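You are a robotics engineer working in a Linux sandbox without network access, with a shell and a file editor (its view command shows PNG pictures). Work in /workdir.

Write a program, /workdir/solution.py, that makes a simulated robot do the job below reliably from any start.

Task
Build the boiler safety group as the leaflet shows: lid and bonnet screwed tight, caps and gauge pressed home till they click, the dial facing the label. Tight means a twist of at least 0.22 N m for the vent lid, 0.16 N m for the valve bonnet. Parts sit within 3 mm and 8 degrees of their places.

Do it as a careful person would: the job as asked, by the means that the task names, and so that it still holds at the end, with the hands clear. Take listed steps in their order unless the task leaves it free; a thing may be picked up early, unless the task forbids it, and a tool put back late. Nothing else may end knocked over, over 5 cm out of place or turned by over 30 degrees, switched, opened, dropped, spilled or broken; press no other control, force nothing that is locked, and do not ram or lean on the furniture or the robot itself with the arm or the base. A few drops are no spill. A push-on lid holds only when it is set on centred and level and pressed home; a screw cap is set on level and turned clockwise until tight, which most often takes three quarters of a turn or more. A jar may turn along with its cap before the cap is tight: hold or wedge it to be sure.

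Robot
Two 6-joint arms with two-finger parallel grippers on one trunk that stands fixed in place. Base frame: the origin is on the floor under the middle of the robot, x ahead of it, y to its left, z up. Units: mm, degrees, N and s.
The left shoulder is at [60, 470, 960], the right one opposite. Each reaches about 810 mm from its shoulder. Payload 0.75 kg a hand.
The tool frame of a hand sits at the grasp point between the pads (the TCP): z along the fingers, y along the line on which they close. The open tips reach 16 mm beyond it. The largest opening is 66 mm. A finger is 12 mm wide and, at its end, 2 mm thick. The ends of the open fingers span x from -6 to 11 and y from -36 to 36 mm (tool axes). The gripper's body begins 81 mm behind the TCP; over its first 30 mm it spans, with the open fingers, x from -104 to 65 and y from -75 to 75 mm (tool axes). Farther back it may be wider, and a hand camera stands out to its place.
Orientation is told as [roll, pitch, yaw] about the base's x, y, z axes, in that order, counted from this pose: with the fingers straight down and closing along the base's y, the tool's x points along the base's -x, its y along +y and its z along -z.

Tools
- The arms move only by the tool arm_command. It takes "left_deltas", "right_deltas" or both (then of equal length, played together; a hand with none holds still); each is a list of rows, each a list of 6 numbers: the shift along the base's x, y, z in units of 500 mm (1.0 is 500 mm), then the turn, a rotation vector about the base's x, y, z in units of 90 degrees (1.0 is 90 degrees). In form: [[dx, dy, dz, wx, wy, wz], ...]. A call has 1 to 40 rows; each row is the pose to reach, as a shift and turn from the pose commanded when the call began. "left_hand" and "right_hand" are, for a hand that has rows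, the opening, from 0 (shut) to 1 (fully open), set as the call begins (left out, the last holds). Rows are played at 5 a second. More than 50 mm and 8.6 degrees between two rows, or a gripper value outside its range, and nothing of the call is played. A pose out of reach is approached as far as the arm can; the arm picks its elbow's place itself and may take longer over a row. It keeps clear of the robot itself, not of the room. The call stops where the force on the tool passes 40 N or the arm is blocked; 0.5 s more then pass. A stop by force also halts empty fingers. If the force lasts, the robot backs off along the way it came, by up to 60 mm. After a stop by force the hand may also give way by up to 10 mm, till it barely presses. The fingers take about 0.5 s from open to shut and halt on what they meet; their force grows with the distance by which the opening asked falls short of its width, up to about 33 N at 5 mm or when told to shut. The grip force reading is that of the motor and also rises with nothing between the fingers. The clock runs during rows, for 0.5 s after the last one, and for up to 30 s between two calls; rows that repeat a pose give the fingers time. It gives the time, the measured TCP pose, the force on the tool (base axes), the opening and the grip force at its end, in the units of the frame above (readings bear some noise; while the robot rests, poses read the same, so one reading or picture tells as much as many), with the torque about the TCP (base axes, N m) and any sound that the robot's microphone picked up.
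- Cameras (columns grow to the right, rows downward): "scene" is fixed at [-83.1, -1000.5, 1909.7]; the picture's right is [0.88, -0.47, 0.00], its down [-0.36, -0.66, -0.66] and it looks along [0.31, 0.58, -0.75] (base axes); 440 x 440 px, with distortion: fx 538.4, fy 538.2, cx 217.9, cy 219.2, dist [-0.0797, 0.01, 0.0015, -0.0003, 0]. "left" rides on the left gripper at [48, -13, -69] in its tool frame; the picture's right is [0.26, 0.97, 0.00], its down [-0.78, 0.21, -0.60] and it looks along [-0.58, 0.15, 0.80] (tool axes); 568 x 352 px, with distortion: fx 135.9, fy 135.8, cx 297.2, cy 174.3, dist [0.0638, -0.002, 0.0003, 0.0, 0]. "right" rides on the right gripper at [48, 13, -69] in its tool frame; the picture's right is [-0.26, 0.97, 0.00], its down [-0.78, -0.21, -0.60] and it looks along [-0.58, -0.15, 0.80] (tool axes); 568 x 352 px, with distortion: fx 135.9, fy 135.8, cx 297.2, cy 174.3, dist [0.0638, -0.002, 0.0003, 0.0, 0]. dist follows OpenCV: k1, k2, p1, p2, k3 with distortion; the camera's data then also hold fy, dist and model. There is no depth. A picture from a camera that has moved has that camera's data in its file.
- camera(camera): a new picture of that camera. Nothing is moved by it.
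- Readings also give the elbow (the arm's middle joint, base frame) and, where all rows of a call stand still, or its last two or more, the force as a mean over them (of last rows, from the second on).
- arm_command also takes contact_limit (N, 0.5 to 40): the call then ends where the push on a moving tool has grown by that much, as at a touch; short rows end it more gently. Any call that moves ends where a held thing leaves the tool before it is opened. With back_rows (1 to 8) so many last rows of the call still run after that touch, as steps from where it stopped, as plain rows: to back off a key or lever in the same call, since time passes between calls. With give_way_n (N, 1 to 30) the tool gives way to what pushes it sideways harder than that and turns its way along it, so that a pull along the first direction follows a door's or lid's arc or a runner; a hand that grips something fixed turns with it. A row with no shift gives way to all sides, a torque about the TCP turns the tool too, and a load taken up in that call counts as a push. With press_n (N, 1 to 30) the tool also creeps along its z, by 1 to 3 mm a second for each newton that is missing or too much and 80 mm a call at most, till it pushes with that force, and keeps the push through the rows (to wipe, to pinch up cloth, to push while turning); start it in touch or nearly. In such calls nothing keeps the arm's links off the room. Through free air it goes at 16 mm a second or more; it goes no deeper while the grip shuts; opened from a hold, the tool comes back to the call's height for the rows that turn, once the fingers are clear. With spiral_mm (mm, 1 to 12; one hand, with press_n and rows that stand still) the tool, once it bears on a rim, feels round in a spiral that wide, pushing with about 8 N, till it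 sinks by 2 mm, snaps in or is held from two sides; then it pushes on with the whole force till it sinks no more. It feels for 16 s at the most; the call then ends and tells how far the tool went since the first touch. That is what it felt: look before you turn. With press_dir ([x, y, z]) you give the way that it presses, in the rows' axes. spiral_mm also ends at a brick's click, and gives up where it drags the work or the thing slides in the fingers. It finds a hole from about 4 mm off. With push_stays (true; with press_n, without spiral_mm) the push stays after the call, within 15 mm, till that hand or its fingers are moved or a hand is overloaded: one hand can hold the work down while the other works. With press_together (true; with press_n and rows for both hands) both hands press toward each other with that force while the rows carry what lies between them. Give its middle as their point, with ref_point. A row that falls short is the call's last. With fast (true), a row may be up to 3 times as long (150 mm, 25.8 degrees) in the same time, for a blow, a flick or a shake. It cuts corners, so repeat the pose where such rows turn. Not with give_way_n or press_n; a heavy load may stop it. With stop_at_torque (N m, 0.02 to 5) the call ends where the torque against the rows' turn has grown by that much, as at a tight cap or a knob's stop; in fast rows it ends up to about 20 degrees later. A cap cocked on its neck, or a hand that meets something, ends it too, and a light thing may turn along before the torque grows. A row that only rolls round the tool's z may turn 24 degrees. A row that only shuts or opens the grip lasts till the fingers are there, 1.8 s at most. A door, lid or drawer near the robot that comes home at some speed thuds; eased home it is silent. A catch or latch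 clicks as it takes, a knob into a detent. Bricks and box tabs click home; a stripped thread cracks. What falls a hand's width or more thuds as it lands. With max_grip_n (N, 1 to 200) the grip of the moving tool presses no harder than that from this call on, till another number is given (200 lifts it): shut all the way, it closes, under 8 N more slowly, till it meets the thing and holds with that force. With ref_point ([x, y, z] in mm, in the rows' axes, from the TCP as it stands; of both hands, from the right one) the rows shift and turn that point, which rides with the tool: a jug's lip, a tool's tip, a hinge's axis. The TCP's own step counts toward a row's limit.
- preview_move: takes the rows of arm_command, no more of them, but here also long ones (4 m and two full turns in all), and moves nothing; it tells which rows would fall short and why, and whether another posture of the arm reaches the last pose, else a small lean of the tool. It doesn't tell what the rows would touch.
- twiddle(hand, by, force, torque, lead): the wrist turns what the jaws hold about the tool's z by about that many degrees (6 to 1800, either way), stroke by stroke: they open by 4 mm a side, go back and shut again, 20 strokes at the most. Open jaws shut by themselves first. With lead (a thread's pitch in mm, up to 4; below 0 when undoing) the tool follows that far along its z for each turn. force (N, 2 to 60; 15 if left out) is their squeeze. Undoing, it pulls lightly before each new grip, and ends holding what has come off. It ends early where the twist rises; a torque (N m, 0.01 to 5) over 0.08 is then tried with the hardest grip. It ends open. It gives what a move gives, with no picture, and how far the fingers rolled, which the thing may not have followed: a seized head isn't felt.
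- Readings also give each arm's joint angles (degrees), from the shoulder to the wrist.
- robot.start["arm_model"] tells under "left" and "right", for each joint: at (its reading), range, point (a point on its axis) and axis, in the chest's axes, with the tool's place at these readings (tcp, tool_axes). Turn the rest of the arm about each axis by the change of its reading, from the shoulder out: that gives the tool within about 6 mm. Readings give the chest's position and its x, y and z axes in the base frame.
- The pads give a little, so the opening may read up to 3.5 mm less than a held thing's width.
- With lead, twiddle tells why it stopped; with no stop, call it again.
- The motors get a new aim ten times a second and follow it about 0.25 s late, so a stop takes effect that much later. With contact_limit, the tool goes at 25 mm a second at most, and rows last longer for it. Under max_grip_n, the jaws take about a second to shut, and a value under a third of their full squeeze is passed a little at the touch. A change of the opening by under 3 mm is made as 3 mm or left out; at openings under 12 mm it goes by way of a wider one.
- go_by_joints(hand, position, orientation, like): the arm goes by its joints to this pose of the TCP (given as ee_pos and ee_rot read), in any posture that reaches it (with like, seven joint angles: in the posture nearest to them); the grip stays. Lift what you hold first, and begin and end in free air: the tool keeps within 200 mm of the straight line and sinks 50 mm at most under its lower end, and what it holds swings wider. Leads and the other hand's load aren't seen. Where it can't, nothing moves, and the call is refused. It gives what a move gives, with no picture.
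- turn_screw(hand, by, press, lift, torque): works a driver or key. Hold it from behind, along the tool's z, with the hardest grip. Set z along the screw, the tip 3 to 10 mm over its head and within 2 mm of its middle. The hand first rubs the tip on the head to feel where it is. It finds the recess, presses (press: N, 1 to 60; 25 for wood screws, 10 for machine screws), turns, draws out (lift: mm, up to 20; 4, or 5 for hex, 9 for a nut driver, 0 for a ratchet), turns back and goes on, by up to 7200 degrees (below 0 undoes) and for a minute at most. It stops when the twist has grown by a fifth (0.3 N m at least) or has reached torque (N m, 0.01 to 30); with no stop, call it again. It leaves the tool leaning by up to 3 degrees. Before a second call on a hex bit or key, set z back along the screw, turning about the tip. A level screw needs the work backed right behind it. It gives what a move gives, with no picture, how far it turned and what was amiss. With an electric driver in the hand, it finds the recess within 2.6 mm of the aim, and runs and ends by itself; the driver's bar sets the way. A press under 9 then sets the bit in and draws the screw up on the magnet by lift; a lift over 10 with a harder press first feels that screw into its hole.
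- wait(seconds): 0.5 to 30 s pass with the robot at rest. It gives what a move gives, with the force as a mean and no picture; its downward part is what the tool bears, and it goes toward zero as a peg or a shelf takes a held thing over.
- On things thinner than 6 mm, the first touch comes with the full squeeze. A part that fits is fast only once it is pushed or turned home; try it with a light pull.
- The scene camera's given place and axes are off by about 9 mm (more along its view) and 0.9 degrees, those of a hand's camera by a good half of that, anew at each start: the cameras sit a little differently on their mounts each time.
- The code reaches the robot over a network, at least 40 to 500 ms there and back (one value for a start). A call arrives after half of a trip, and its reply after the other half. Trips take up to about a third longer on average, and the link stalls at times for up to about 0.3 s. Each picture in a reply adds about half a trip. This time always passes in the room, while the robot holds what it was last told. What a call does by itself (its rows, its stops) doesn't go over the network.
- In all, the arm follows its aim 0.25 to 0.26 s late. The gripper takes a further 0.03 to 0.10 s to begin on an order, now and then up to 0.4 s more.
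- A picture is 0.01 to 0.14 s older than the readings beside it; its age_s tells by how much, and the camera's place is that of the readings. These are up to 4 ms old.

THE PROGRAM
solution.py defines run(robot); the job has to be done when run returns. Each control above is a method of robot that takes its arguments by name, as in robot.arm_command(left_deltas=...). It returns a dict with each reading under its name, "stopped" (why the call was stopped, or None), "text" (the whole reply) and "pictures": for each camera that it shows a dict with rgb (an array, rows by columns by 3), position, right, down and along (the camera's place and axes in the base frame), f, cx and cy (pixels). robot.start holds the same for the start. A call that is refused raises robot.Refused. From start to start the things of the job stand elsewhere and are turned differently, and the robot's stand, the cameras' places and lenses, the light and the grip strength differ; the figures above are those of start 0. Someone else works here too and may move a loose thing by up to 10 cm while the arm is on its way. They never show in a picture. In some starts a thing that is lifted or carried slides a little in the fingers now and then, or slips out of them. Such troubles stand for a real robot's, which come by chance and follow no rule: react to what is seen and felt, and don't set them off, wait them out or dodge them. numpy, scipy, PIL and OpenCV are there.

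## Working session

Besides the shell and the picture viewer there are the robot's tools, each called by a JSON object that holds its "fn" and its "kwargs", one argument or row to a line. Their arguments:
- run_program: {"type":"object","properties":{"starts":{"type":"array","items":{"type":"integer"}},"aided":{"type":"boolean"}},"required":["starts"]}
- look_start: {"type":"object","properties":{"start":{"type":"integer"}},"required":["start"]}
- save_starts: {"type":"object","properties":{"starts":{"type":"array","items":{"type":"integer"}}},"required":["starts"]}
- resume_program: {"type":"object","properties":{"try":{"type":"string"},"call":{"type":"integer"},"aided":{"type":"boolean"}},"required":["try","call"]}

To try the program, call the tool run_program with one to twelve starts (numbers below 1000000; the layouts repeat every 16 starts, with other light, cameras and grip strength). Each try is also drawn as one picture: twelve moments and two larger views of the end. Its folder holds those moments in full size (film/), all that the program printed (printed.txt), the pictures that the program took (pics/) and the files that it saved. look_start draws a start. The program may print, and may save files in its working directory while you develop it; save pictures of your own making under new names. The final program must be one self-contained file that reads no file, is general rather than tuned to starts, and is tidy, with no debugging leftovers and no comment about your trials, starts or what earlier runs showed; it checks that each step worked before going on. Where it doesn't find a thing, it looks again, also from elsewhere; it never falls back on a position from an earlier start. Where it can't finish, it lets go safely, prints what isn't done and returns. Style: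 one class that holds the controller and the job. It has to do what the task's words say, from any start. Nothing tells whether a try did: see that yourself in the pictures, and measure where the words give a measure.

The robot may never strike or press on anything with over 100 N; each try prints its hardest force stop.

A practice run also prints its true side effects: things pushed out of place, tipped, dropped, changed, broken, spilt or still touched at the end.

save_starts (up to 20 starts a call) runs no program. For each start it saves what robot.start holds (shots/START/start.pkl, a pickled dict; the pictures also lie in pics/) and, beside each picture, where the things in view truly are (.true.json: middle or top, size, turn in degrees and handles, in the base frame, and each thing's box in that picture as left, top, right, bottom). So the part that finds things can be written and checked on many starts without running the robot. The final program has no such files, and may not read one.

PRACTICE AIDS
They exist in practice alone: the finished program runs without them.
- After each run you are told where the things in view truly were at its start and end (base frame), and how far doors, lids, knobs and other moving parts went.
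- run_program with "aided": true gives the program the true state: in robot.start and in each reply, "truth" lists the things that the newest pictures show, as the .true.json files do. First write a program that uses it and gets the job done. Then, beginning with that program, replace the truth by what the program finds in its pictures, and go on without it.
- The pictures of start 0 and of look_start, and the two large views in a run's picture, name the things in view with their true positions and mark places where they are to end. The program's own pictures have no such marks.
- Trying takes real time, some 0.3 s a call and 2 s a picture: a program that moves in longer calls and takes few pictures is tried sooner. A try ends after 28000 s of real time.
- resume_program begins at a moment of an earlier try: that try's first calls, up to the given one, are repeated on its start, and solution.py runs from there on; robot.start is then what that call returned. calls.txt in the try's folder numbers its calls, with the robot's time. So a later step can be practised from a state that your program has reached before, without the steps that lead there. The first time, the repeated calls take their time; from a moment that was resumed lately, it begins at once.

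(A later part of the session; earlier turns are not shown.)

View /workdir/v/a.png

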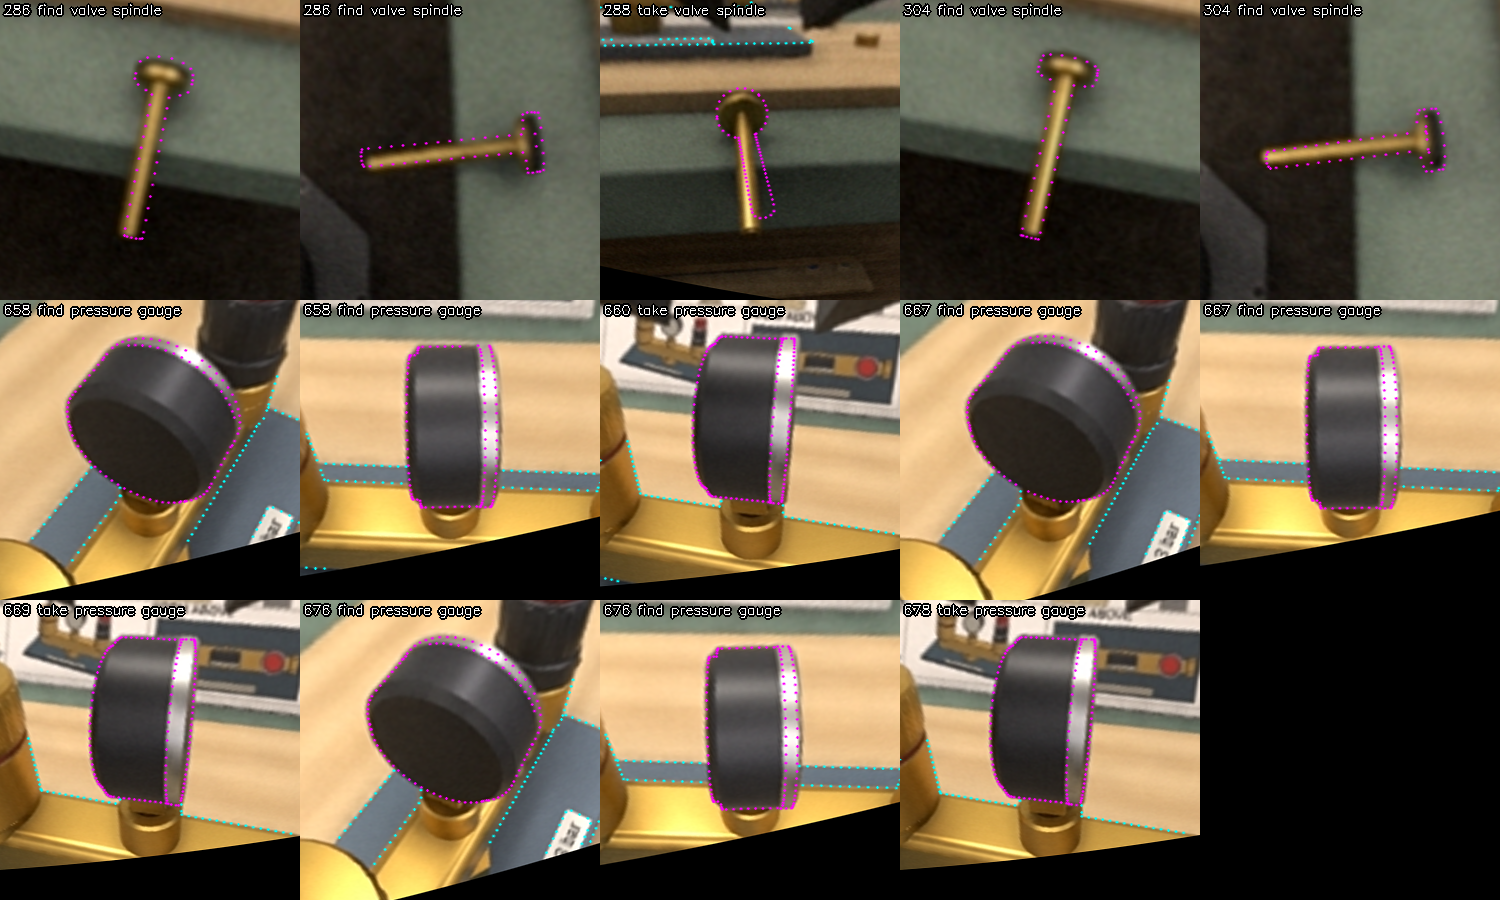

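```bash
cd /workdir; wc -l src/*.py; cat src/a_math.py src/b_shapes.py
```

```text
  174 src/a_math.py
   70 src/b_shapes.py
  277 src/c_edges.py
  134 src/d_parts.py
  148 src/e_find.py
  374 src/k_robot.py
  105 src/l_find.py
  113 src/m_plan.py
  375 src/n_job.py
    4 src/z_run.py
 1774 total
"""Builds the boiler safety group with two arms and their hand cameras.

Units are mm, degrees and N. Poses are 4 x 4 matrices. The work frame has its origin on the kit board under the
middle of the stand, x away from the label, y toward the vent and z up.
"""
from types import SimpleNamespace as Item

import cv2
import numpy as np
from scipy.optimize import linear_sum_assignment
from scipy.spatial.distance import cdist
from scipy.spatial.transform import Rotation

X, Y, Z = np.eye(3)


# ---------------------------------------------------------------------------------------------------- poses

def unit(v):
    return v / np.maximum(np.linalg.norm(v, axis=-1, keepdims=True), 1e-12)


def pose(place=(0, 0, 0), axes=np.eye(3)):
    place, axes = np.asarray(place, float), np.asarray(axes, float)
    out = np.zeros(np.broadcast_shapes(place.shape[:-1], axes.shape[:-2]) + (4, 4))
    out[..., :3, :3], out[..., :3, 3], out[..., 3, 3] = axes, place, 1
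    return out


def turn(vector):
    """Rotation matrices of rotation vectors."""
    vector = np.array(vector, float)
    return Rotation.from_rotvec(vector.reshape(-1, 3), degrees=True).as_matrix().reshape(vector.shape + (3,))


def spin(axis, angle):
    """The pose that is turned about the x, y or z axis (0, 1, 2)."""
    angle = np.radians(angle)
    i, j = (axis + 1) % 3, (axis + 2) % 3
    out = pose(np.zeros(np.shape(angle) + (3,)))
    out[..., i, i] = out[..., j, j] = np.cos(angle)
    out[..., j, i], out[..., i, j] = np.sin(angle), -np.sin(angle)
    return out


def rise(height):
    return pose(np.multiply.outer(height, Z))


def invert(frame):
    axes = frame[..., :3, :3].swapaxes(-1, -2)
    return pose(-(axes @ frame[..., :3, 3:])[..., 0], axes)


def carry(frame, points):
    return points @ frame[..., :3, :3].swapaxes(-1, -2) + (frame[..., None, :3, 3] if np.ndim(points) > 1
                                                           else frame[..., :3, 3])


def nudge(frame, step):
    """Shifts a pose by step[:3] and turns it about its origin by step[3:]."""
    step = np.asarray(step, float)
    return pose(frame[..., :3, 3] + step[..., :3], turn(step[..., 3:]) @ frame[..., :3, :3])


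def gap(goal, start):
    """The step that nudges start onto goal."""
    rotation = goal[..., :3, :3] @ start[..., :3, :3].swapaxes(-1, -2)
    vector = Rotation.from_matrix(rotation.reshape(-1, 3, 3)).as_rotvec(degrees=True)
    return np.concatenate([goal[..., :3, 3] - start[..., :3, 3], vector.reshape(rotation.shape[:-1])], -1)


def angle_between(a, b):
    return np.degrees(np.arccos(np.clip(np.sum(unit(a) * unit(b), -1), -1, 1)))


def swing(a, b):
    """The shortest rotation vector that takes direction a to direction b."""
    return unit(np.cross(a, b) + 1e-9 * X) * angle_between(a, b)[..., None]


def heading(v):
    return np.degrees(np.arctan2(v[..., 1], v[..., 0]))


def wrap(angle):
    return (angle + 180) % 360 - 180


def mesh(*ranges):
    """All combinations of the given values, one per row."""
    return np.stack(np.meshgrid(*ranges, indexing='ij'), -1).reshape(-1, len(ranges)).astype(float)


def aim(place, azimuth, lean):
    """A tool pose whose fingers point down, leaning toward the azimuth, with the camera on the low side."""
    return pose(place) @ spin(2, azimuth) @ spin(1, 180 - np.asarray(lean, float))


# ------------------------------------------------------------------------------------------------------ arms

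SHOULDERS = {'left': np.array([60., 470, 960]), 'right': np.array([60., -470, 960])}
UPPER_ARM, ELBOW_BEND, FOREARM, HAND_LENGTH = 305.7, 11.3, 299.95, 199.8
JOINT_LOW = np.array([-150., -60, 31, -120, 6, -165])
JOINT_HIGH = np.array([150., 69.5, 150, 120, 115, 165])
JOINT_STIFFNESS = np.array([2.5, 4.9, 4.5, 1., 2.4, .7])
MAX_OPENING = 66.


def links(q, stretch=(0, 0)):
    """The frames of the six joints and of the tool, seen from the shoulder."""
    q, stretch = np.moveaxis(np.asarray(q, float), -1, 0), np.moveaxis(np.asarray(stretch, float), -1, 0)
    waist = spin(2, q[0])
    shoulder = waist @ spin(1, q[1] + ELBOW_BEND)
    elbow = shoulder @ rise(UPPER_ARM + stretch[0]) @ spin(1, q[2] - ELBOW_BEND)
    forearm = elbow @ rise(FOREARM + stretch[1]) @ spin(2, q[3])
    wrist = forearm @ spin(1, q[4])
    flange = wrist @ spin(2, q[5])
    return waist, shoulder, elbow, forearm, wrist, flange, flange @ rise(HAND_LENGTH)


def joints_for(tool, stretch=(0, 0), least_bend=0):
    """Inverse of links, with the elbow up and the wrist bent down. What is out of reach is pulled in level."""
    upper, fore = UPPER_ARM + stretch[0], FOREARM + stretch[1]
    wrist = tool[..., :3, 3] - HAND_LENGTH * tool[..., :3, 2]
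    cosine = np.clip((np.sum(wrist ** 2, -1) - upper ** 2 - fore ** 2) / (2 * upper * fore), -1, np.cos(np.radians(least_bend)))
    bend, span = np.arccos(cosine), np.sqrt(upper ** 2 + fore ** 2 + 2 * upper * fore * cosine)
    lean = np.arccos(np.clip(wrist[..., 2] / span, -1, 1)) - np.arctan2(fore * np.sin(bend), upper + fore * cosine)
    waist, lean, bend = heading(wrist), np.degrees(lean), np.degrees(bend)
    rest = spin(1, -lean - bend) @ spin(2, -waist) @ tool
    return np.stack([waist, lean - ELBOW_BEND, bend + ELBOW_BEND, heading(rest[..., :3, 2]),
                     angle_between(rest[..., :3, 2], Z), heading(rest[..., 2, :3] * [-1, 1, 1])], -1)


def joint_room(q):
    """Degrees left to the nearest joint limit."""
    return np.minimum(q - JOINT_LOW, JOINT_HIGH - q).min(-1)


def joint_torques(q, force, place):
    """Torques (N m) at the joints of a force that acts at a place seen from the shoulder."""
    return np.stack([np.sum(frame[..., :3, axis] * np.cross(place - frame[..., :3, 3], force), -1) / 1000
                     for frame, axis in zip(links(q), (2, 1, 1, 2, 1, 2))], -1)


def joint_sag(q):
    """Degrees by which the joints hang under their command."""
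    frames = links(q)
    hand = joint_torques(q, -8.8 * Z, carry(frames[5], 75 * Z))
    forearm = joint_torques(q, -7.4 * Z, carry(frames[2], 150 * Z)) * [1, 1, 1, 0, 0, 0]
    upper = joint_torques(q, -7.8 * Z, carry(frames[1], 215 * Z)) * [1, 1, 0, 0, 0, 0]
    return (hand + forearm + upper) * [0, .14, .13, 1., .38, 0]


def joint_play(q):
    """Degrees by which friction holds each moving joint behind its command."""
    return np.array([.13, .1, .25, .2, .25, .08]) + abs(joint_sag(q)) * [0, .62, 0, 0, 0, 0]


# An arm's errors: joint zeros (6), shoulder place and turn (6), link lengths (2), tool place and turn (6).
ARM_ERROR_SPREAD = np.array([1, .6, .6, 2.5, 1.8, 3, 5, 4, 2, .25, .25, .25, 1.2, 1.2, .7, .7, .7, .2, .2, .2])


def arm_frames(side, errors, layout):
    """The shoulder in the work frame and the true tool in the read one. The layout is the stand's x, y, z, yaw."""
    work = pose(layout[..., :3]) @ spin(2, layout[..., 3])
    return invert(work) @ nudge(pose(SHOULDERS[side]), errors[..., 6:12]), nudge(np.eye(4), errors[..., 14:])


def true_tool(side, q, errors, layout):
    shoulder, tool = arm_frames(side, errors, layout)
    return shoulder @ links(q + errors[..., :6], errors[..., 12:14])[-1] @ tool


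# ---------------------------------------------------------------------------------------------------- things

def log_colour(rgb):
    """Log brightness, a red-to-green and a blue-to-yellow balance."""
    red, green, blue = np.moveaxis(np.log(np.maximum(np.asarray(rgb, np.float32), 0) + 8), -1, 0)
    return np.stack([green, red - green + .55 * (blue - green), blue - green], -1)


def board_colour(tones):
    """The commonest log colour among pixels that ought to show the board. It serves as the white balance."""
    guess = np.median(tones, 0)
    for width in (2, 1.5, 1, 1):
        near = np.all(abs(tones - guess) < width * np.array([.3, .03, .06]), 1)
        guess = np.median(tones[near], 0) if near.any() else guess
    return guess


# Log colour of each material against the board's, and its spread.
COLOURS = {
    'wood': ((-.08, 0, 0), (.16, .025, .035)), 'bench': ((-.37, -.175, .17), (.18, .025, .035)),
    'plate': ((-.65, -.065, .37), (.25, .025, .04)), 'rim': ((-1.14, -.02, .22), (.2, .04, .06)),
    'brass': ((-.3, -.15, -.36), (.7, .06, .16)), 'white': ((0, 0, .22), (.22, .025, .04)),
    'black': ((-1, .01, .2), (.28, .035, .08)), 'red': ((-.8, .68, .14), (.35, .16, .09)),
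    'fibre': ((-.65, .5, .08), (.2, .12, .06)), 'steel': ((-.35, .01, .19), (.3, .025, .045)),
    'oak': ((-.45, .05, -.09), (.3, .03, .06)), 'finger': ((-1.6, 0, .22), (.4, .07, .1)),
    'room': ((-.2, 0, .2), (.8, .08, .12))}
MATERIAL = {name: k for k, name in enumerate(COLOURS)}
COLOUR_MEAN, COLOUR_SPREAD = np.array(list(COLOURS.values())).swapaxes(0, 1)
COLOUR_STEP = COLOUR_MEAN[:, None] - COLOUR_MEAN
CONTRAST = COLOUR_STEP / (COLOUR_SPREAD[:, None] ** 2 + COLOUR_SPREAD ** 2)
CONTRAST /= np.sum(CONTRAST * COLOUR_STEP, -1, keepdims=True) + 1e-9


def disc(material, radius, low, high, at=(0, 0, 0), axis=2, bore=0, exact=True):
    """A cylinder along an axis. Only the edges of exact solids are measured against."""
    axes = np.roll(np.eye(3), 2 - axis, 1)
    return Item(material=MATERIAL[material], pose=pose(at + axes[:, 2] * (low + high) / 2, axes), round=True,
                half=np.array([radius, radius, (high - low) / 2]), bore=bore, exact=exact)


def block(material, low, high, exact=True):
    return Item(material=MATERIAL[material], pose=pose(np.add(low, high) / 2), round=False,
                half=np.subtract(high, low) / 2, bore=0, exact=exact)


BENCH_EDGE, BENCH_TOP, PLATE_TOP = -166., -12., 12.
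WORKSPACE = np.array([[-200, -560], [235, 560]])
VENT, SOCKET, VALVE = 75 * Y, 0 * Y, -75 * Y
BOARD = Item(name='board', pose=np.eye(4), solids=[
    block('wood', (-120, -370, BENCH_TOP), (180, 370, 0)),
    block('bench', (BENCH_EDGE, -900, -40), (600, 900, BENCH_TOP), exact=False),
    block('oak', (86.3, 176.3, 0), (134.2, 224.2, 18)), block('oak', (-70, 279, 0), (-10, 285, 8), exact=False),
    block('oak', (-70, 295, 0), (-10, 301, 8), exact=False), disc('oak', 3.4, 0, 13, (-40, -200, 0), exact=False),
    disc('oak', 15, 0, 2.5, (40, -290, 0), bore=11, exact=False)])
STAND = Item(name='stand', pose=np.eye(4), solids=[
    block('plate', (-55, -120, 11.1), (55, 120, 11.5)), block('rim', (-55, -120, 0), (55, 120, 11.1), exact=False),
    block('white', (-51.7, -55.3, 11.3), (-38.3, 55.3, 12.3)), disc('brass', 17, 11, 31, exact=False),
    block('brass', (-14.95, -83.5, 30.7), (14.95, 83.2, 54.1)), disc('brass', 11.8, 54, 71.7, SOCKET, bore=5.2),
    disc('brass', 24.8, 54.1, 87.9, VENT, bore=17.5), disc('brass', 20.6, 87.5, 99.9, VENT, bore=17.5),
    disc('brass', 18.85, 50.1, 77.6, VALVE, bore=11.3), disc('brass', 14.9, 77, 89.6, VALVE, bore=11.3),
    disc('brass', 15, -120, -80, (0, 0, 63), 1, exact=False)])

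# A finger in the tool frame, y counted from its pad: sections of z, x from, x to, y from, y to.
FINGER = np.array([[16, -2.6, 7.4, 0, 1.5], [-17, -14, 14.2, 3, 14.7], [-35, -20.5, 17, 5, 31],
                   [-50, -25.5, 29, 6, 26], [-85, -38, 12, 8, 44]])
HAND_BODY = [block('finger', (-27, -78, -112), (35, 78, -79)), block('finger', (35, -30, -100), (70, 30, -62)),
             block('finger', (-114, -32, -147), (0, 32, -88)), block('finger', (-42, -36, -300), (42, 36, -110))]
FINGER_CORNERS = np.array([[7.4, .4, 16.1], [-2.4, .1, 15.8], [-24.5, 6.2, -47.1], [14.2, 14.7, -16.7]])
```

```bash
cd /workdir; cat src/d_parts.py src/k_robot.py
```

```text
# ----------------------------------------------------------------------------------------------------- parts

# Places on the pads (in the tool frame) that may meet a part, and how much each is disliked.
PAD_SPOTS = np.array([[2.4, 0, 0, 0], [2.4, 0, 6, .7], [2.4, 0, 10.5, 2], [2.4, 0, 14, 5], [5.5, 0, 14.3, 6],
                      [-.7, 0, 14.3, 6]])


def touches(solid, points):
    """Which sets of points reach into a solid."""
    local = abs(carry(invert(solid.pose), points))
    if solid.round:
        local[..., :2] = np.hypot(local[..., :1], local[..., 1:2])
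    return np.all(local < solid.half, -1).any(-1)


def grips_on(holds, solids):
    """Every pose of a part in the tool frame. A hold is a frame whose y is the closing line, a width and a cost."""
    pitch, spot = mesh(np.arange(-180, 180, 5), range(len(PAD_SPOTS))).T
    spots, rows = PAD_SPOTS[spot.astype(int)], []
    for frame, width, cost in holds:
        tools = frame @ aim(0 * Z, 0, pitch) @ pose(-spots[:, :3])
        fingers = carry(tools, finger_points(width + 5, -40))
        free = ~np.any([touches(solid, fingers) for solid in solids], 0)
        rows.append((invert(tools[free]), np.full(free.sum(), width), cost + spots[free, 3]))
    poses, widths, costs = map(np.concatenate, zip(*rows))
    return Item(pose=poses, width=widths, cost=costs)


def corners(solid):
    """Points that span a solid."""
    ring = spin(2, np.arange(0, 360, 30.))[:, :3, 0] if solid.round else mesh([-1, 1], [-1, 1], [0])
    return carry(solid.pose, np.vstack([ring - Z, ring + Z]) * solid.half)


def make_parts():
    """The kit's parts. Each has its origin in the middle of its lower end and its axis along z."""
    def part(name, height, area, tilts, holds, solids, squeeze=200, round=True):
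        hull = np.vstack([corners(solid) for solid in solids])
        return Item(name=name, height=height, area=area, tilts=tilts, solids=solids, grips=grips_on(holds, solids), hull=hull,
                    size=np.linalg.norm(hull - height / 2 * Z, axis=1).max(), squeeze=squeeze, round=round,
                    waist=(holds[0][0][2, 3], holds[0][1]), pose=None, grip=None, seat=None, lost_at=0 * Z)

    def across(height, width, cost=0):
        return rise(height), width, cost

    def end_to_end(height):
        return rise(height / 2) @ spin(0, 90), height, 15
    return [
        part('float', 48, 1200, (0, 90), [across(23, 33.2), across(41, 11.6, 1)],
             [disc('white', 16.6, 1, 28), disc('white', 15.5, 0, 29.5), disc('white', 5.8, 29, 47),
              disc('white', 4.5, 29, 48)]),
        part('fibre washer', 3, 550, (0,), [across(1.8, 50)], [disc('fibre', 25, 0, 3, bore=21.4)], squeeze=8),
        part('vent lid', 32, 2000, (0, 90, 154), [across(13, 50.2)],
             [disc('brass', 25.1, 0, 20.7), disc('brass', 23.5, 0, 22.3), disc('brass', 4.5, 19, 31),
              disc('brass', 3.5, 19, 32)]),
        part('vent cap', 15, 280, (0, 90), [across(8.5, 16.4)], [disc('black', 8.2, 0, 13.5), disc('black', 7, 0, 15)]),
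        part('valve spindle', 60, 450, (0, 97), [across(48, 6)],
             [disc('brass', 10, 2, 4.8), disc('brass', 3, 4, 59.6), disc('black', 9.8, 0, 2)]),
        part('spring', 34, 450, (0, 90), [across(24, 14.6)], [disc('steel', 7.3, 1, 33)]),
        part('spring collar', 9, 300, (0, 90), [across(5, 18.8)], [disc('brass', 9.4, 0, 9)]),
        part('valve bonnet', 52, 1600, (0, 93), [across(30, 34.6), across(19, 34.6, 3), across(37, 34.6, 3), across(7, 37.4, 8), across(47, 14, 14), end_to_end(52)],
             [disc('black', 18.7, 0, 13.5), disc('black', 17.3, 13, 41.6), disc('black', 7, 40, 52)]),
        part('valve cap', 18, 800, (0, 90), [across(10, 30.2)], [disc('red', 15.1, 0, 16.3), disc('red', 13.5, 0, 18)]),
        part('pressure gauge', 73, 1900, (0, 90, -90),
             [(pose((aside, 0, 48)) @ spin(0, roll + flip), 49.6, (roll / 20) ** 2 + 3 * abs(aside))
              for aside in (0, -5, 5) for roll in range(-70, 71, 10) for flip in (0, 180)]
             + [(rise(48) @ spin(2, side), 23.6, 0) for side in (-90, 90)]
             + [(rise(6.5) @ spin(2, roll), 10, 25) for roll in range(0, 360, 15)],
             [disc('black', 24.8, -9, 9, 48 * Z, 0), disc('black', 22.4, 0, 11.6, 48 * Z, 0),
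              disc('steel', 25, -12, -9, 48 * Z, 0), block('brass', (-6.2, -6.2, 13.3), (6.2, 6.2, 25)),
              disc('brass', 5, .5, 13.3)], round=False)]


# The leaflet's order: each part's site, and the height of its foot at the mouth, when set on and when home.
STEPS = (('float', VENT, 100.5, 60, 60), ('fibre washer', VENT, 100.5, 88, 88), ('vent lid', VENT, 100.5, 95, 91),
         ('vent cap', VENT, 123, 116, 114), ('valve spindle', VALVE, 90, 66, 66), ('spring', VALVE, 126, 72, 72),
         ('spring collar', VALVE, 126, 106, 106), ('valve bonnet', VALVE, 126, 83, 78), ('valve cap', VALVE, 130, 122.5, 120.7),
         ('pressure gauge', SOCKET, 72, 62, 59))
TWISTS = {'vent lid': .22, 'valve bonnet': .16}
CAPS = ('vent cap', 'valve cap')
PUSH_FITS = CAPS + ('pressure gauge',)


# ------------------------------------------------------------------------------------------- room for the hand

MAP_CORNER, MAP_SHAPE, MAP_STEP = np.array([-330., -680]), (380, 680), 2.
NEIGHBOURS = Item(pose=np.eye(4), solids=[block('room', (100, 478, 0), (215, 680, 62))])


def heights(bodies):
    """A map of the highest point above each place, with the leaflet as a slope behind the board."""
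    places = MAP_CORNER + MAP_STEP * mesh(*map(np.arange, MAP_SHAPE)).reshape(*MAP_SHAPE, 2)
    top = np.float32(np.where(abs(places[..., 1] - 40) < 310, np.clip((places[..., 0] - 225) / .36, -60, 260), -60))
    for body in bodies:
        for solid in body.solids:
            frame = body.pose @ solid.pose
            reach = abs(frame[:2, :3]) @ solid.half
            low, high = np.maximum((frame[:2, 3] + [-reach, reach] - MAP_CORNER) // MAP_STEP, 0).astype(int)
            window = np.s_[low[0]:high[0] + 2, low[1]:high[1] + 2]
            starts = np.insert(places[window], 2, 400, -1)
            if starts.size:
                depth = cast([Item(pose=body.pose, solids=[solid])], starts, -Z)[0]
                top[window] = np.maximum(top[window], 400 - depth.reshape(starts.shape[:2]))
    return top


def widened(top, margin):
    size = 2 * round(margin / MAP_STEP) + 1
    return cv2.dilate(top, cv2.getStructuringElement(cv2.MORPH_ELLIPSE, (size, size)))


def headroom(top, points):
    """How far the lowest of each set of points lies above the map."""
    cells = np.clip(np.rint((points[..., :2] - MAP_CORNER) / MAP_STEP).astype(int), 0, np.subtract(MAP_SHAPE, 1))
    return (points[..., 2] - top[cells[..., 0], cells[..., 1]]).min(-1)


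def finger_points(opening, reach=-60):
    """Points on both fingers, up to the given z of the tool, for each of several openings."""
    z, share_x, share_y, side = mesh([z for z in (16, 11, 5, -2, -10, -18, -27, -37, -48, -60) if z >= reach],
                                     [0, .33, .67, 1], [0, 1], [-1, 1]).T
    back, front, inner, outer = (np.interp(-z, -FINGER[:, 0], column) for column in FINGER.T[1:])
    points = np.c_[back + share_x * (front - back), side * (inner + share_y * (outer - inner)), z]
    return points + np.multiply.outer(np.asarray(opening) / 2, side[:, None] * Y)


def hand_points(sign):
    """Points on the rail, the camera, its housing and the wrist."""
    return np.vstack([mesh([-25, 4, 33], np.linspace(-76, 76, 11), [-81, -111]),
                      mesh([44, 68], np.array([-2, -26]) * sign, [-68, -92]),
                      mesh([-112, -92, -71, -50], [-28, -9, 9, 28], [-92, -118, -145]),
                      mesh([-40, 40], [-30, 0, 30], [-130, -160, -190, -220, -245])])


# ------------------------------------------------------------------------------------------------- the builder

class Trouble(Exception):
    """A step did not work out."""


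class SafetyGroupBuilder:
    TRAVEL_HEIGHT = 215.
    STAND_SHIFT = 36.
    MODEL_NOISE = variance(.45, .1)
    SURVEY_PLACES = ((120, 450), (150, 250), (130, 60), (-120, 120), (-120, 400))

    def __init__(self, robot):
        self.robot = robot
        self.arms = [Item(side=side, sign=sign, errors=np.zeros(20), offset=np.zeros(6), play=np.zeros(6), load=None,
                          balance=np.array([5.15, .01, -.27]), mount=None, rays=None)
                     for side, sign in (('left', 1), ('right', -1))]
        self.layout = self.rough_layout = np.array([480., 0, 732, 0])
        self.clicks, self.watcher = 0, None
        self.read(robot.start)
        for arm in self.arms:
            arm.drawn_mount = invert(self.read_tool(arm)) @ self.read_camera(robot.start['pictures'][arm.side])
        self.prior = np.diag(np.r_[80, 80, 4, 15, ARM_ERROR_SPREAD, ARM_ERROR_SPREAD] ** -2.)
        self.doubt = np.linalg.inv(self.prior)
        self.sightings, self.views = [], []
        self.stand, self.stand_pushed = Item(**vars(STAND)), False
        self.parts = {part.name: part for part in make_parts()}
        self.steps = [Item(part=self.parts[name], site=site, mouth=mouth, rest=rest, home=home, twist=TWISTS.get(name),
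                           pushed=name in PUSH_FITS, reached=False, clicked=False, turned=0, done=False)
                      for name, site, mouth, rest, home in STEPS]

    # ------------------------------------------------------------------------------------------------ readings

    def read(self, reply):
        """Takes in a reply. The joints are fitted to both their own readings and the tool's."""
        self.reply = reply
        self.clicks += 'snap' in reply['text']
        for arm in self.arms:
            joints = np.delete(reply[arm.side + '_joint angles'], 2) * [-arm.sign, 1, 1, -arm.sign, 1, -arm.sign]
            axes = Rotation.from_euler('xyz', reply[arm.side + '_ee_rot'], degrees=True).as_matrix() * [-1, 1, -1]
            tools = links(joints + np.vstack([np.zeros(6), .01 * np.eye(6)]))[-1]
            weight = np.repeat([.15, 1], 3)
            slope = gap(tools[1:], tools[0]) / .01 * weight
            miss = gap(pose(reply[arm.side + '_ee_pos'] - SHOULDERS[arm.side], axes), tools[0]) * weight
            arm.joints = joints + np.linalg.solve(slope @ slope.T + np.eye(6), slope @ miss)
            arm.opening, arm.twist = reply[arm.side + '_gripper_width'], reply[arm.side + '_wrist_torque'][2]
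            arm.force = reply[arm.side + '_force'] @ spin(2, self.layout[3])[:3, :3]

    @staticmethod
    def read_tool(arm):
        return pose(SHOULDERS[arm.side]) @ links(arm.joints)[-1]

    @staticmethod
    def read_camera(picture):
        left, _, right = np.linalg.svd(np.c_[picture['right'], picture['down'], picture['along']])
        return pose(picture['position'], left @ right)

    def tool(self, arm, joints=None):
        """The true pose of the tool in the work frame."""
        return nudge(true_tool(arm.side, arm.joints if joints is None else joints, arm.errors, self.layout), arm.offset)

    def joints_at(self, arm, tool, least_bend=0):
        shoulder, tip = arm_frames(arm.side, arm.errors, self.layout)
        tool = invert(shoulder) @ nudge(tool, -arm.offset) @ invert(tip)
        return joints_for(tool, arm.errors[12:14], least_bend) - arm.errors[:6]

    def joints_near(self, arm, tool):
        """Joint positions for a pose, pulled in where it is out of reach."""
        return np.clip(self.joints_at(arm, tool, JOINT_LOW[2] - 2 - ELBOW_BEND), JOINT_LOW - 4, JOINT_HIGH + .5)

    def shoulder(self, arm):
        return arm_frames(arm.side, arm.errors, self.layout)[0][:3, 3]

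    def outward(self, arm, place):
        """The azimuth from the shoulder to a place."""
        return heading(place - self.shoulder(arm))

    # -------------------------------------------------------------------------------------------------- moving

    @staticmethod
    def stride(path, step, turn_step):
        """The length of each leg of a joint path, in steps of the given shift or turn."""
        tools = links(path)[-1]
        moves = gap(tools[1:], tools[:-1])
        return np.maximum(np.linalg.norm(moves[:, :3], axis=1) / step, np.linalg.norm(moves[:, 3:], axis=1) / turn_step)

    def send(self, arm, commands, opening=None, **options):
        """Plays joint commands, given without sag, as rows. Returns whether all of them were played."""
        commands = np.vstack([arm.joints + arm.play, commands])
        parts = np.ceil(self.stride(commands, 45, 7.8) / (3 if options.get('fast') else 1) + 1e-9).astype(int)
        commands = np.vstack([np.linspace(a, b, n + 1)[1:] for a, b, n in zip(commands, commands[1:], parts)])
        for first in range(0, len(commands), 40):
            chunk = np.vstack([arm.joints + arm.play, commands[first:first + 40]])
            tools = links(chunk - joint_sag(np.vstack([arm.joints, chunk[1:]])))[-1]
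            options[arm.side + '_deltas'] = (gap(tools[1:], tools[0]) / ([500] * 3 + [90] * 3)).tolist()
            if opening is not None:
                options[arm.side + '_hand'] = float(np.clip(opening / MAX_OPENING, 0, 1))
            try:
                self.read(self.robot.arm_command(**options))
            except self.robot.Refused as refusal:
                raise Trouble(f'a move was refused: {refusal}') from None
            arm.play = chunk[-1] - arm.joints
            if 'commanded pose is now the measured' in self.reply['text']:
                arm.play = joint_sag(arm.joints)
            if arm.load and arm.opening < 2.5:
                raise Trouble(f'the {arm.load.name} slipped out of the fingers')
            if self.reply['stopped']:
                return False
        return True

    def follow(self, arm, path, hold=1, free=True, share=1, push=0, **options):
        """Follows joint positions, leading each joint by a share of its play and by what it yields under a push
        downward. In free air, what is left over is learnt."""
        band = joint_play(arm.joints)
        lead, place, commands = np.clip(arm.play / band, -1, 1), arm.joints, []
        for joints, band in zip(path, joint_play(path)):
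            moves = abs(joints - place) > .02
            lead, place = np.where(moves, share * np.sign(joints - place), lead), np.where(moves, joints, place)
            commands.append(joints + lead * band)
        commands = np.array(commands + commands[-1:] * hold)
        if push:
            yielding = joint_torques(commands, -push * Z, links(commands)[-1][:, :3, 3]) / JOINT_STIFFNESS
            commands += yielding * np.minimum(np.arange(1, len(commands) + 1) / 3, 1)[:, None]
        done = self.send(arm, commands, **options)
        if done and free:
            arm.play = lead * band
        return done

    def paced(self, arm, path, step, turn_step):
        """Rows along a joint path that start and end gently."""
        path = np.vstack([arm.joints, path])
        length = np.r_[0, np.cumsum(self.stride(path, step, turn_step) + 1e-9)]
        count = int(np.ceil(length[-1] + 1))
        pace = np.cumsum(np.minimum(np.minimum(np.arange(count) + .8, np.arange(count)[::-1] + .35), 1))
        return np.array([np.interp(pace / pace[-1] * length[-1], length, column) for column in path.T]).T

    def line(self, arm, start, goal):
        """Joint positions along a straight line."""
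        return self.joints_near(arm, nudge(start, np.linspace(0, 1, 13)[1:, None] * gap(goal, start)))

    def slide(self, arm, goal, step=25, **options):
        """A straight move; step is the length of a row."""
        path = self.paced(arm, self.line(arm, self.tool(arm), goal), step, min(step / 2, 6))
        return self.follow(arm, path, **options)

    def travel(self, arm, goal, **options):
        """Up, across above everything on the board, and down."""
        start = self.tool(arm)
        moves = gap(goal, start)
        if np.linalg.norm(moves[:2]) < 25 and np.linalg.norm(moves[3:]) < 15:
            path = self.line(arm, start, goal)
        else:
            arm.offset = np.zeros(6)
            start = self.tool(arm)
            above = [rise(max(self.TRAVEL_HEIGHT - tool[2, 3], 0)) @ tool for tool in (start, goal)]
            up, down = self.line(arm, start, above[0]), self.line(arm, goal, above[1])[::-1]
            across = self.tool(arm, np.linspace(up[-1], down[0], 25))
            across[:, 2, 3] = np.maximum(across[:, 2, 3], self.TRAVEL_HEIGHT)
            path = np.vstack([up, self.joints_near(arm, across), down, self.joints_near(arm, goal)])
        if not self.follow(arm, self.paced(arm, path, 55, 13), hold=2, fast=True, **options):
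            raise Trouble(f'the {arm.side} arm was stopped on its way')

    def steer(self, arm, goal, point, tolerance, tries=4):
        """Trims a point of the tool toward its place in the goal pose. The joints stick, so it takes a few tries."""
        for _ in range(tries):
            miss = carry(goal, point) - carry(self.tool(arm), point)
            if np.hypot(*miss[:2]) < tolerance and abs(miss[2]) < 2 * tolerance:
                break
            miss[2] *= abs(miss[2]) > 1.2 * tolerance
            self.follow(arm, self.joints_near(arm, pose(miss) @ self.tool(arm))[None], share=.75)

    def set_fingers(self, arm, opening, rows=2, **options):
        self.send(arm, np.tile(arm.joints + arm.play, (rows, 1)), opening, **options)

    def park_pose(self, arm):
        joints = np.array([-8. * arm.sign, -15, 112, 0, 80, 0])
        return self.tool(arm, joints)

    def park(self, arm):
        self.watcher = None
        if abs(self.joints_at(arm, self.park_pose(arm)) - arm.joints).max() > 5:
            self.travel(arm, self.park_pose(arm))

    def other(self, arm):
        return self.arms[arm is self.arms[0]]

    def make_way(self, arm):
        self.park(self.other(arm))

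    # ------------------------------------------------------------------------------------------------- looking

    def snap(self, arm):
        """A picture from a hand's camera, placed as the arm's model says."""
        picture = self.robot.camera(camera=arm.side)['pictures'][arm.side]
        joints = joints_for(pose(-SHOULDERS[arm.side]) @ self.read_camera(picture) @ invert(arm.drawn_mount))
        arm.play, arm.joints = arm.play + arm.joints - joints, joints
        rgb = picture['rgb'].astype(np.float32)
        view = Item(arm=arm, rgb=rgb, joints=joints, opening=arm.opening, distortion=np.array(picture['dist'], float),
                    focal=np.array([picture['f'], picture['fy']]), centre=np.array([picture['cx'], picture['cy']]),
                    hidden=np.zeros(rgb.shape[:2], np.uint8), shares=None)
        height, width = view.hidden.shape
        if arm.rays is None:
            arm.rays = sight_lines(view, mesh(np.arange(.5, height, 2), np.arange(.5, width, 2))[:, ::-1].copy())
        view.balance = arm.balance
        if arm.mount is None:
            arm.mount = camera_mount([view], arm.drawn_mount)
        view.camera = self.tool(arm) @ arm.mount
        covered = behind_fingers(arm.mount[:3, 3], arm.rays @ arm.mount[:3, :3].T, arm.opening)
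        other = self.other(arm)
        seen_from = invert(self.tool(other)) @ view.camera
        if np.linalg.norm(seen_from[:3, 3]) < 400:
            rays = arm.rays @ seen_from[:3, :3].T
            covered |= behind_fingers(seen_from[:3, 3], rays, other.opening)
            covered |= np.isfinite(cast([Item(pose=np.eye(4), solids=HAND_BODY)], seen_from[:3, 3], rays)[0])
        view.hidden = cv2.dilate(np.kron(covered.reshape(height // 2, -1), np.ones((2, 2))).astype(np.uint8),
                                 np.ones((5, 5)))
        view.hidden[:3] = view.hidden[-3:] = view.hidden[:, :3] = view.hidden[:, -3:] = 1
        expected = cast(self.world()[:2], view.camera[:3, 3], arm.rays[::7] @ view.camera[:3, :3].T)[1]
        board = (expected == MATERIAL['wood']) & (view.hidden[::2, ::2].ravel()[::7] == 0)
        if board.sum() > 80:
            arm.balance = view.balance = board_colour(log_colour(cv2.blur(rgb, (3, 3))[::2, ::2].reshape(-1, 3)[::7][board]))
        return view

    def world(self):
        """Everything whose place is known."""
        for arm in self.arms:
            if arm.load:
                arm.load.pose = self.tool(arm) @ arm.load.grip
        for part in self.fitted():
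            part.pose = self.stand.pose @ part.seat
        return [BOARD, self.stand] + [part for part in self.parts.values() if part.pose is not None]

    def fitted(self):
        return [part for part in self.parts.values() if part.seat is not None]

    def camera_model(self, arm, joints):
        """Camera poses at the joint positions, and their derivatives by the layout and both arms' errors."""
        own = np.r_[:4, np.arange(20) + (4 if arm is self.arms[0] else 24)]
        values = np.r_[self.layout, arm.errors] + np.vstack([np.zeros(24), .01 * np.eye(24)])[:, None]
        cameras = true_tool(arm.side, joints, values[..., 4:], values[..., :4]) @ arm.mount
        slopes = np.zeros((len(joints), 6, 44))
        slopes[..., own] = gap(cameras[1:], cameras[0]).transpose(1, 2, 0) / .01
        return cameras[0], slopes

    def calibrate(self):
        """Fits the stand's place and both arms' errors to all camera poses that were measured so far."""
        for _ in range(4 if len(self.sightings) < 8 else 1):
            values = np.r_[self.layout, self.arms[0].errors, self.arms[1].errors]
            firmness, pull = self.prior.copy(), self.prior @ (np.r_[self.rough_layout, np.zeros(40)] - values)
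            for arm in self.arms:
                own = [sighting for sighting in self.sightings if sighting.side == arm.side]
                if not own:
                    continue
                cameras, slopes = self.camera_model(arm, np.array([sighting.joints for sighting in own]))
                for sighting, camera, slope in zip(own, cameras, slopes):
                    miss = gap(sighting.pose, camera)
                    weight = 1 / (1 + miss @ sighting.information @ miss / 30) if sighting.used else 1
                    firmness += weight * slope.T @ sighting.information @ slope
                    pull += weight * slope.T @ (sighting.pull + sighting.information @ miss)
            self.doubt = np.linalg.inv(firmness)
            self.layout, self.arms[0].errors, self.arms[1].errors = np.split(values + self.doubt @ pull, [4, 24])
        self.sightings[-1].used = True

    def locate(self, view):
        """Finds a view's true camera pose from the board and the stand, and learns from it."""
        arm, world = view.arm, self.world()
        (camera,), (slope,) = self.camera_model(arm, view.joints[None])
        spread = slope @ self.doubt @ slope.T + self.MODEL_NOISE

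        def measure(frame, radius):
            view.camera = frame
            found = []
            for body in (BOARD, self.stand):
                edges = contour(view, body, world, 2.5 if radius < 5 else 5)
                found.append((-edge_motion(edges, frame[:3, 3]), *find_edges(view, edges, radius)))
            return map(np.concatenate, zip(*found))
        rough = np.sqrt(np.trace(spread[3:, 3:])) > 1
        fit = align(camera, spread, measure, (30, 22, 16, 12, 8, 6, 4, 3, 2, 2) if rough else (5, 3, 2))
        view.camera, view.support = fit.pose, fit.support
        if fit.support * fit.count > (150 if rough else 40) and fit.support > .35:
            soften = np.linalg.inv(np.eye(6) + fit.information @ self.MODEL_NOISE)
            self.sightings.append(Item(side=arm.side, joints=view.joints, pose=fit.pose, used=False,
                                       information=soften @ fit.information, pull=soften @ fit.pull))
            self.calibrate()
        elif rough:
            return False
        else:
            view.camera = camera
        arm.offset = gap(view.camera @ invert(arm.mount), true_tool(arm.side, view.joints, arm.errors, self.layout))
        self.views = self.views[-23:] + [view]
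        return True

    def look(self, arm):
        view = self.snap(arm)
        if self.stand_pushed:
            fit_body(self.stand, [view], self.world(), variance([4, 4, .01], [.01, .01, 2]), (12, 8, 5, 3, 2))
            self.stand_pushed = False
        if not self.locate(view):
            raise Trouble('the stand is not where it was seen')
        return view

    def lookouts(self, arm, place, distances, azimuths):
        """Tool poses from which the camera looks past the fingers at a place, and how awkward each of them is."""
        azimuth, lean, ahead, distance = mesh(azimuths, range(-20, 71, 5), range(-5, 30, 5), distances).T
        tools = aim(place, self.outward(arm, place) + azimuth, lean)
        sight = (tools @ spin(1, -ahead))[:, :3, 2]
        tools[:, :3, 3] += place - distance[:, None] * sight - carry(tools, arm.drawn_mount[:3, 3])
        points = carry(tools, np.vstack([finger_points(MAX_OPENING)[::3], hand_points(arm.sign)]))
        blocked = headroom(widened(heights(self.world() + [NEIGHBOURS]), 24).clip(58), points) < 25
        joints = self.joints_at(arm, tools)
        cost = .7 * abs(ahead - 10) + .4 * (distance - distances[0]) + 1e3 * blocked + 500 * (joint_room(joints) < 4)
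        return Item(tool=tools, joints=joints, azimuth=azimuth, sight=sight, slant=lean + ahead, cost=cost)

    def lookout(self, arm, place, distance, turned=0, slant=15):
        """The best tool pose to see a place from about that distance, side and slant."""
        found = self.lookouts(arm, place, distance + np.array([0, 40, 80]), turned + np.arange(-40, 41, 20))
        return found.tool[np.argmin(found.cost + abs(found.slant - slant) + .3 * abs(found.azimuth - turned))]

    def arm_points(self, arm, joints):
        """Points on the hand, and points along the forearm."""
        tool = self.tool(arm, joints)
        frames = links(joints)
        elbow, wrist = ((tool @ invert(frames[-1]) @ frames[k])[..., None, :3, 3] for k in (2, 4))
        hand = carry(tool, np.vstack([finger_points(MAX_OPENING)[::7], hand_points(arm.sign)[::2]]))
        return hand, elbow + np.linspace(0, 1, 7)[:, None] * (wrist - elbow)

    def watch(self, arm, place):
        """Sets the other hand where its camera sees a place on the stand from the side of the working hand."""
        other, tool = self.other(arm), self.tool(arm)
        found = self.lookouts(other, place, [170, 200, 230, 270], np.arange(-60, 61, 10))
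        skew = abs(angle_between(found.sight * [1, 1, 0], np.cross(Z, tool[:3, 1])) - 80)
        cost = found.cost + .6 * abs(found.slant - 58) + .5 * skew
        hand, forearm = (points.reshape(-1, 3) for points in
                         self.arm_points(arm, self.joints_at(arm, rise(np.array([-70, -35, 0, 30])) @ tool)))
        for k in np.argsort(cost)[:(cost < 300).sum()]:
            own_hand, own_forearm = self.arm_points(other, found.joints[k])
            if min(cdist(own_hand, hand).min() - 45, cdist(own_hand, forearm).min() - 80,
                   cdist(own_forearm, hand).min() - 80, cdist(own_forearm, forearm).min() - 120) > 0:
                self.travel(other, found.tool[k], opening=MAX_OPENING)
                self.watcher = other
                return

    def look_at(self, arm, place, distance, turned=0, slant=15):
        self.make_way(arm)
        self.travel(arm, self.lookout(arm, np.asarray(place, float), distance, turned, slant), opening=MAX_OPENING)
        return self.look(arm)

    def find_bearings(self):
        """Finds the stand, calibrates both arms and their cameras against it and looks over the bench."""
        for arm in self.arms:
            self.park(arm)
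        for arm in self.arms:
            views = []
            for shift in ((0, 60), (60, 0), (-60, 120), (0, -60)):
                self.travel(arm, self.lookout(arm, np.array([shift[0], arm.sign * shift[1], 0]), 320, slant=25), opening=MAX_OPENING)
                views.append(self.snap(arm))
                if not self.sightings:
                    found, score = find_stand(views[-1])
                    if score < .08:
                        continue
                    place = carry(pose(self.layout[:3]) @ spin(2, self.layout[3]), np.r_[found[:2], 0])
                    self.layout = self.rough_layout = np.r_[place, self.layout[3] + found[2]]
                if self.locate(views[-1]):
                    break
            else:
                raise Trouble('the stand was not found')
            for x, y, distance, turned in ((0, 40, 230, 35), (40, 130, 260, -35), (30, 310, 250, 0)):
                views.append(self.look_at(arm, (x, arm.sign * y, 0), distance, arm.sign * turned))
                arm.mount = camera_mount(views, arm.drawn_mount)
                self.calibrate()
            for x, y in self.SURVEY_PLACES:
                self.look_at(arm, (x, arm.sign * y, 0), 260)
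            self.park(arm)
```

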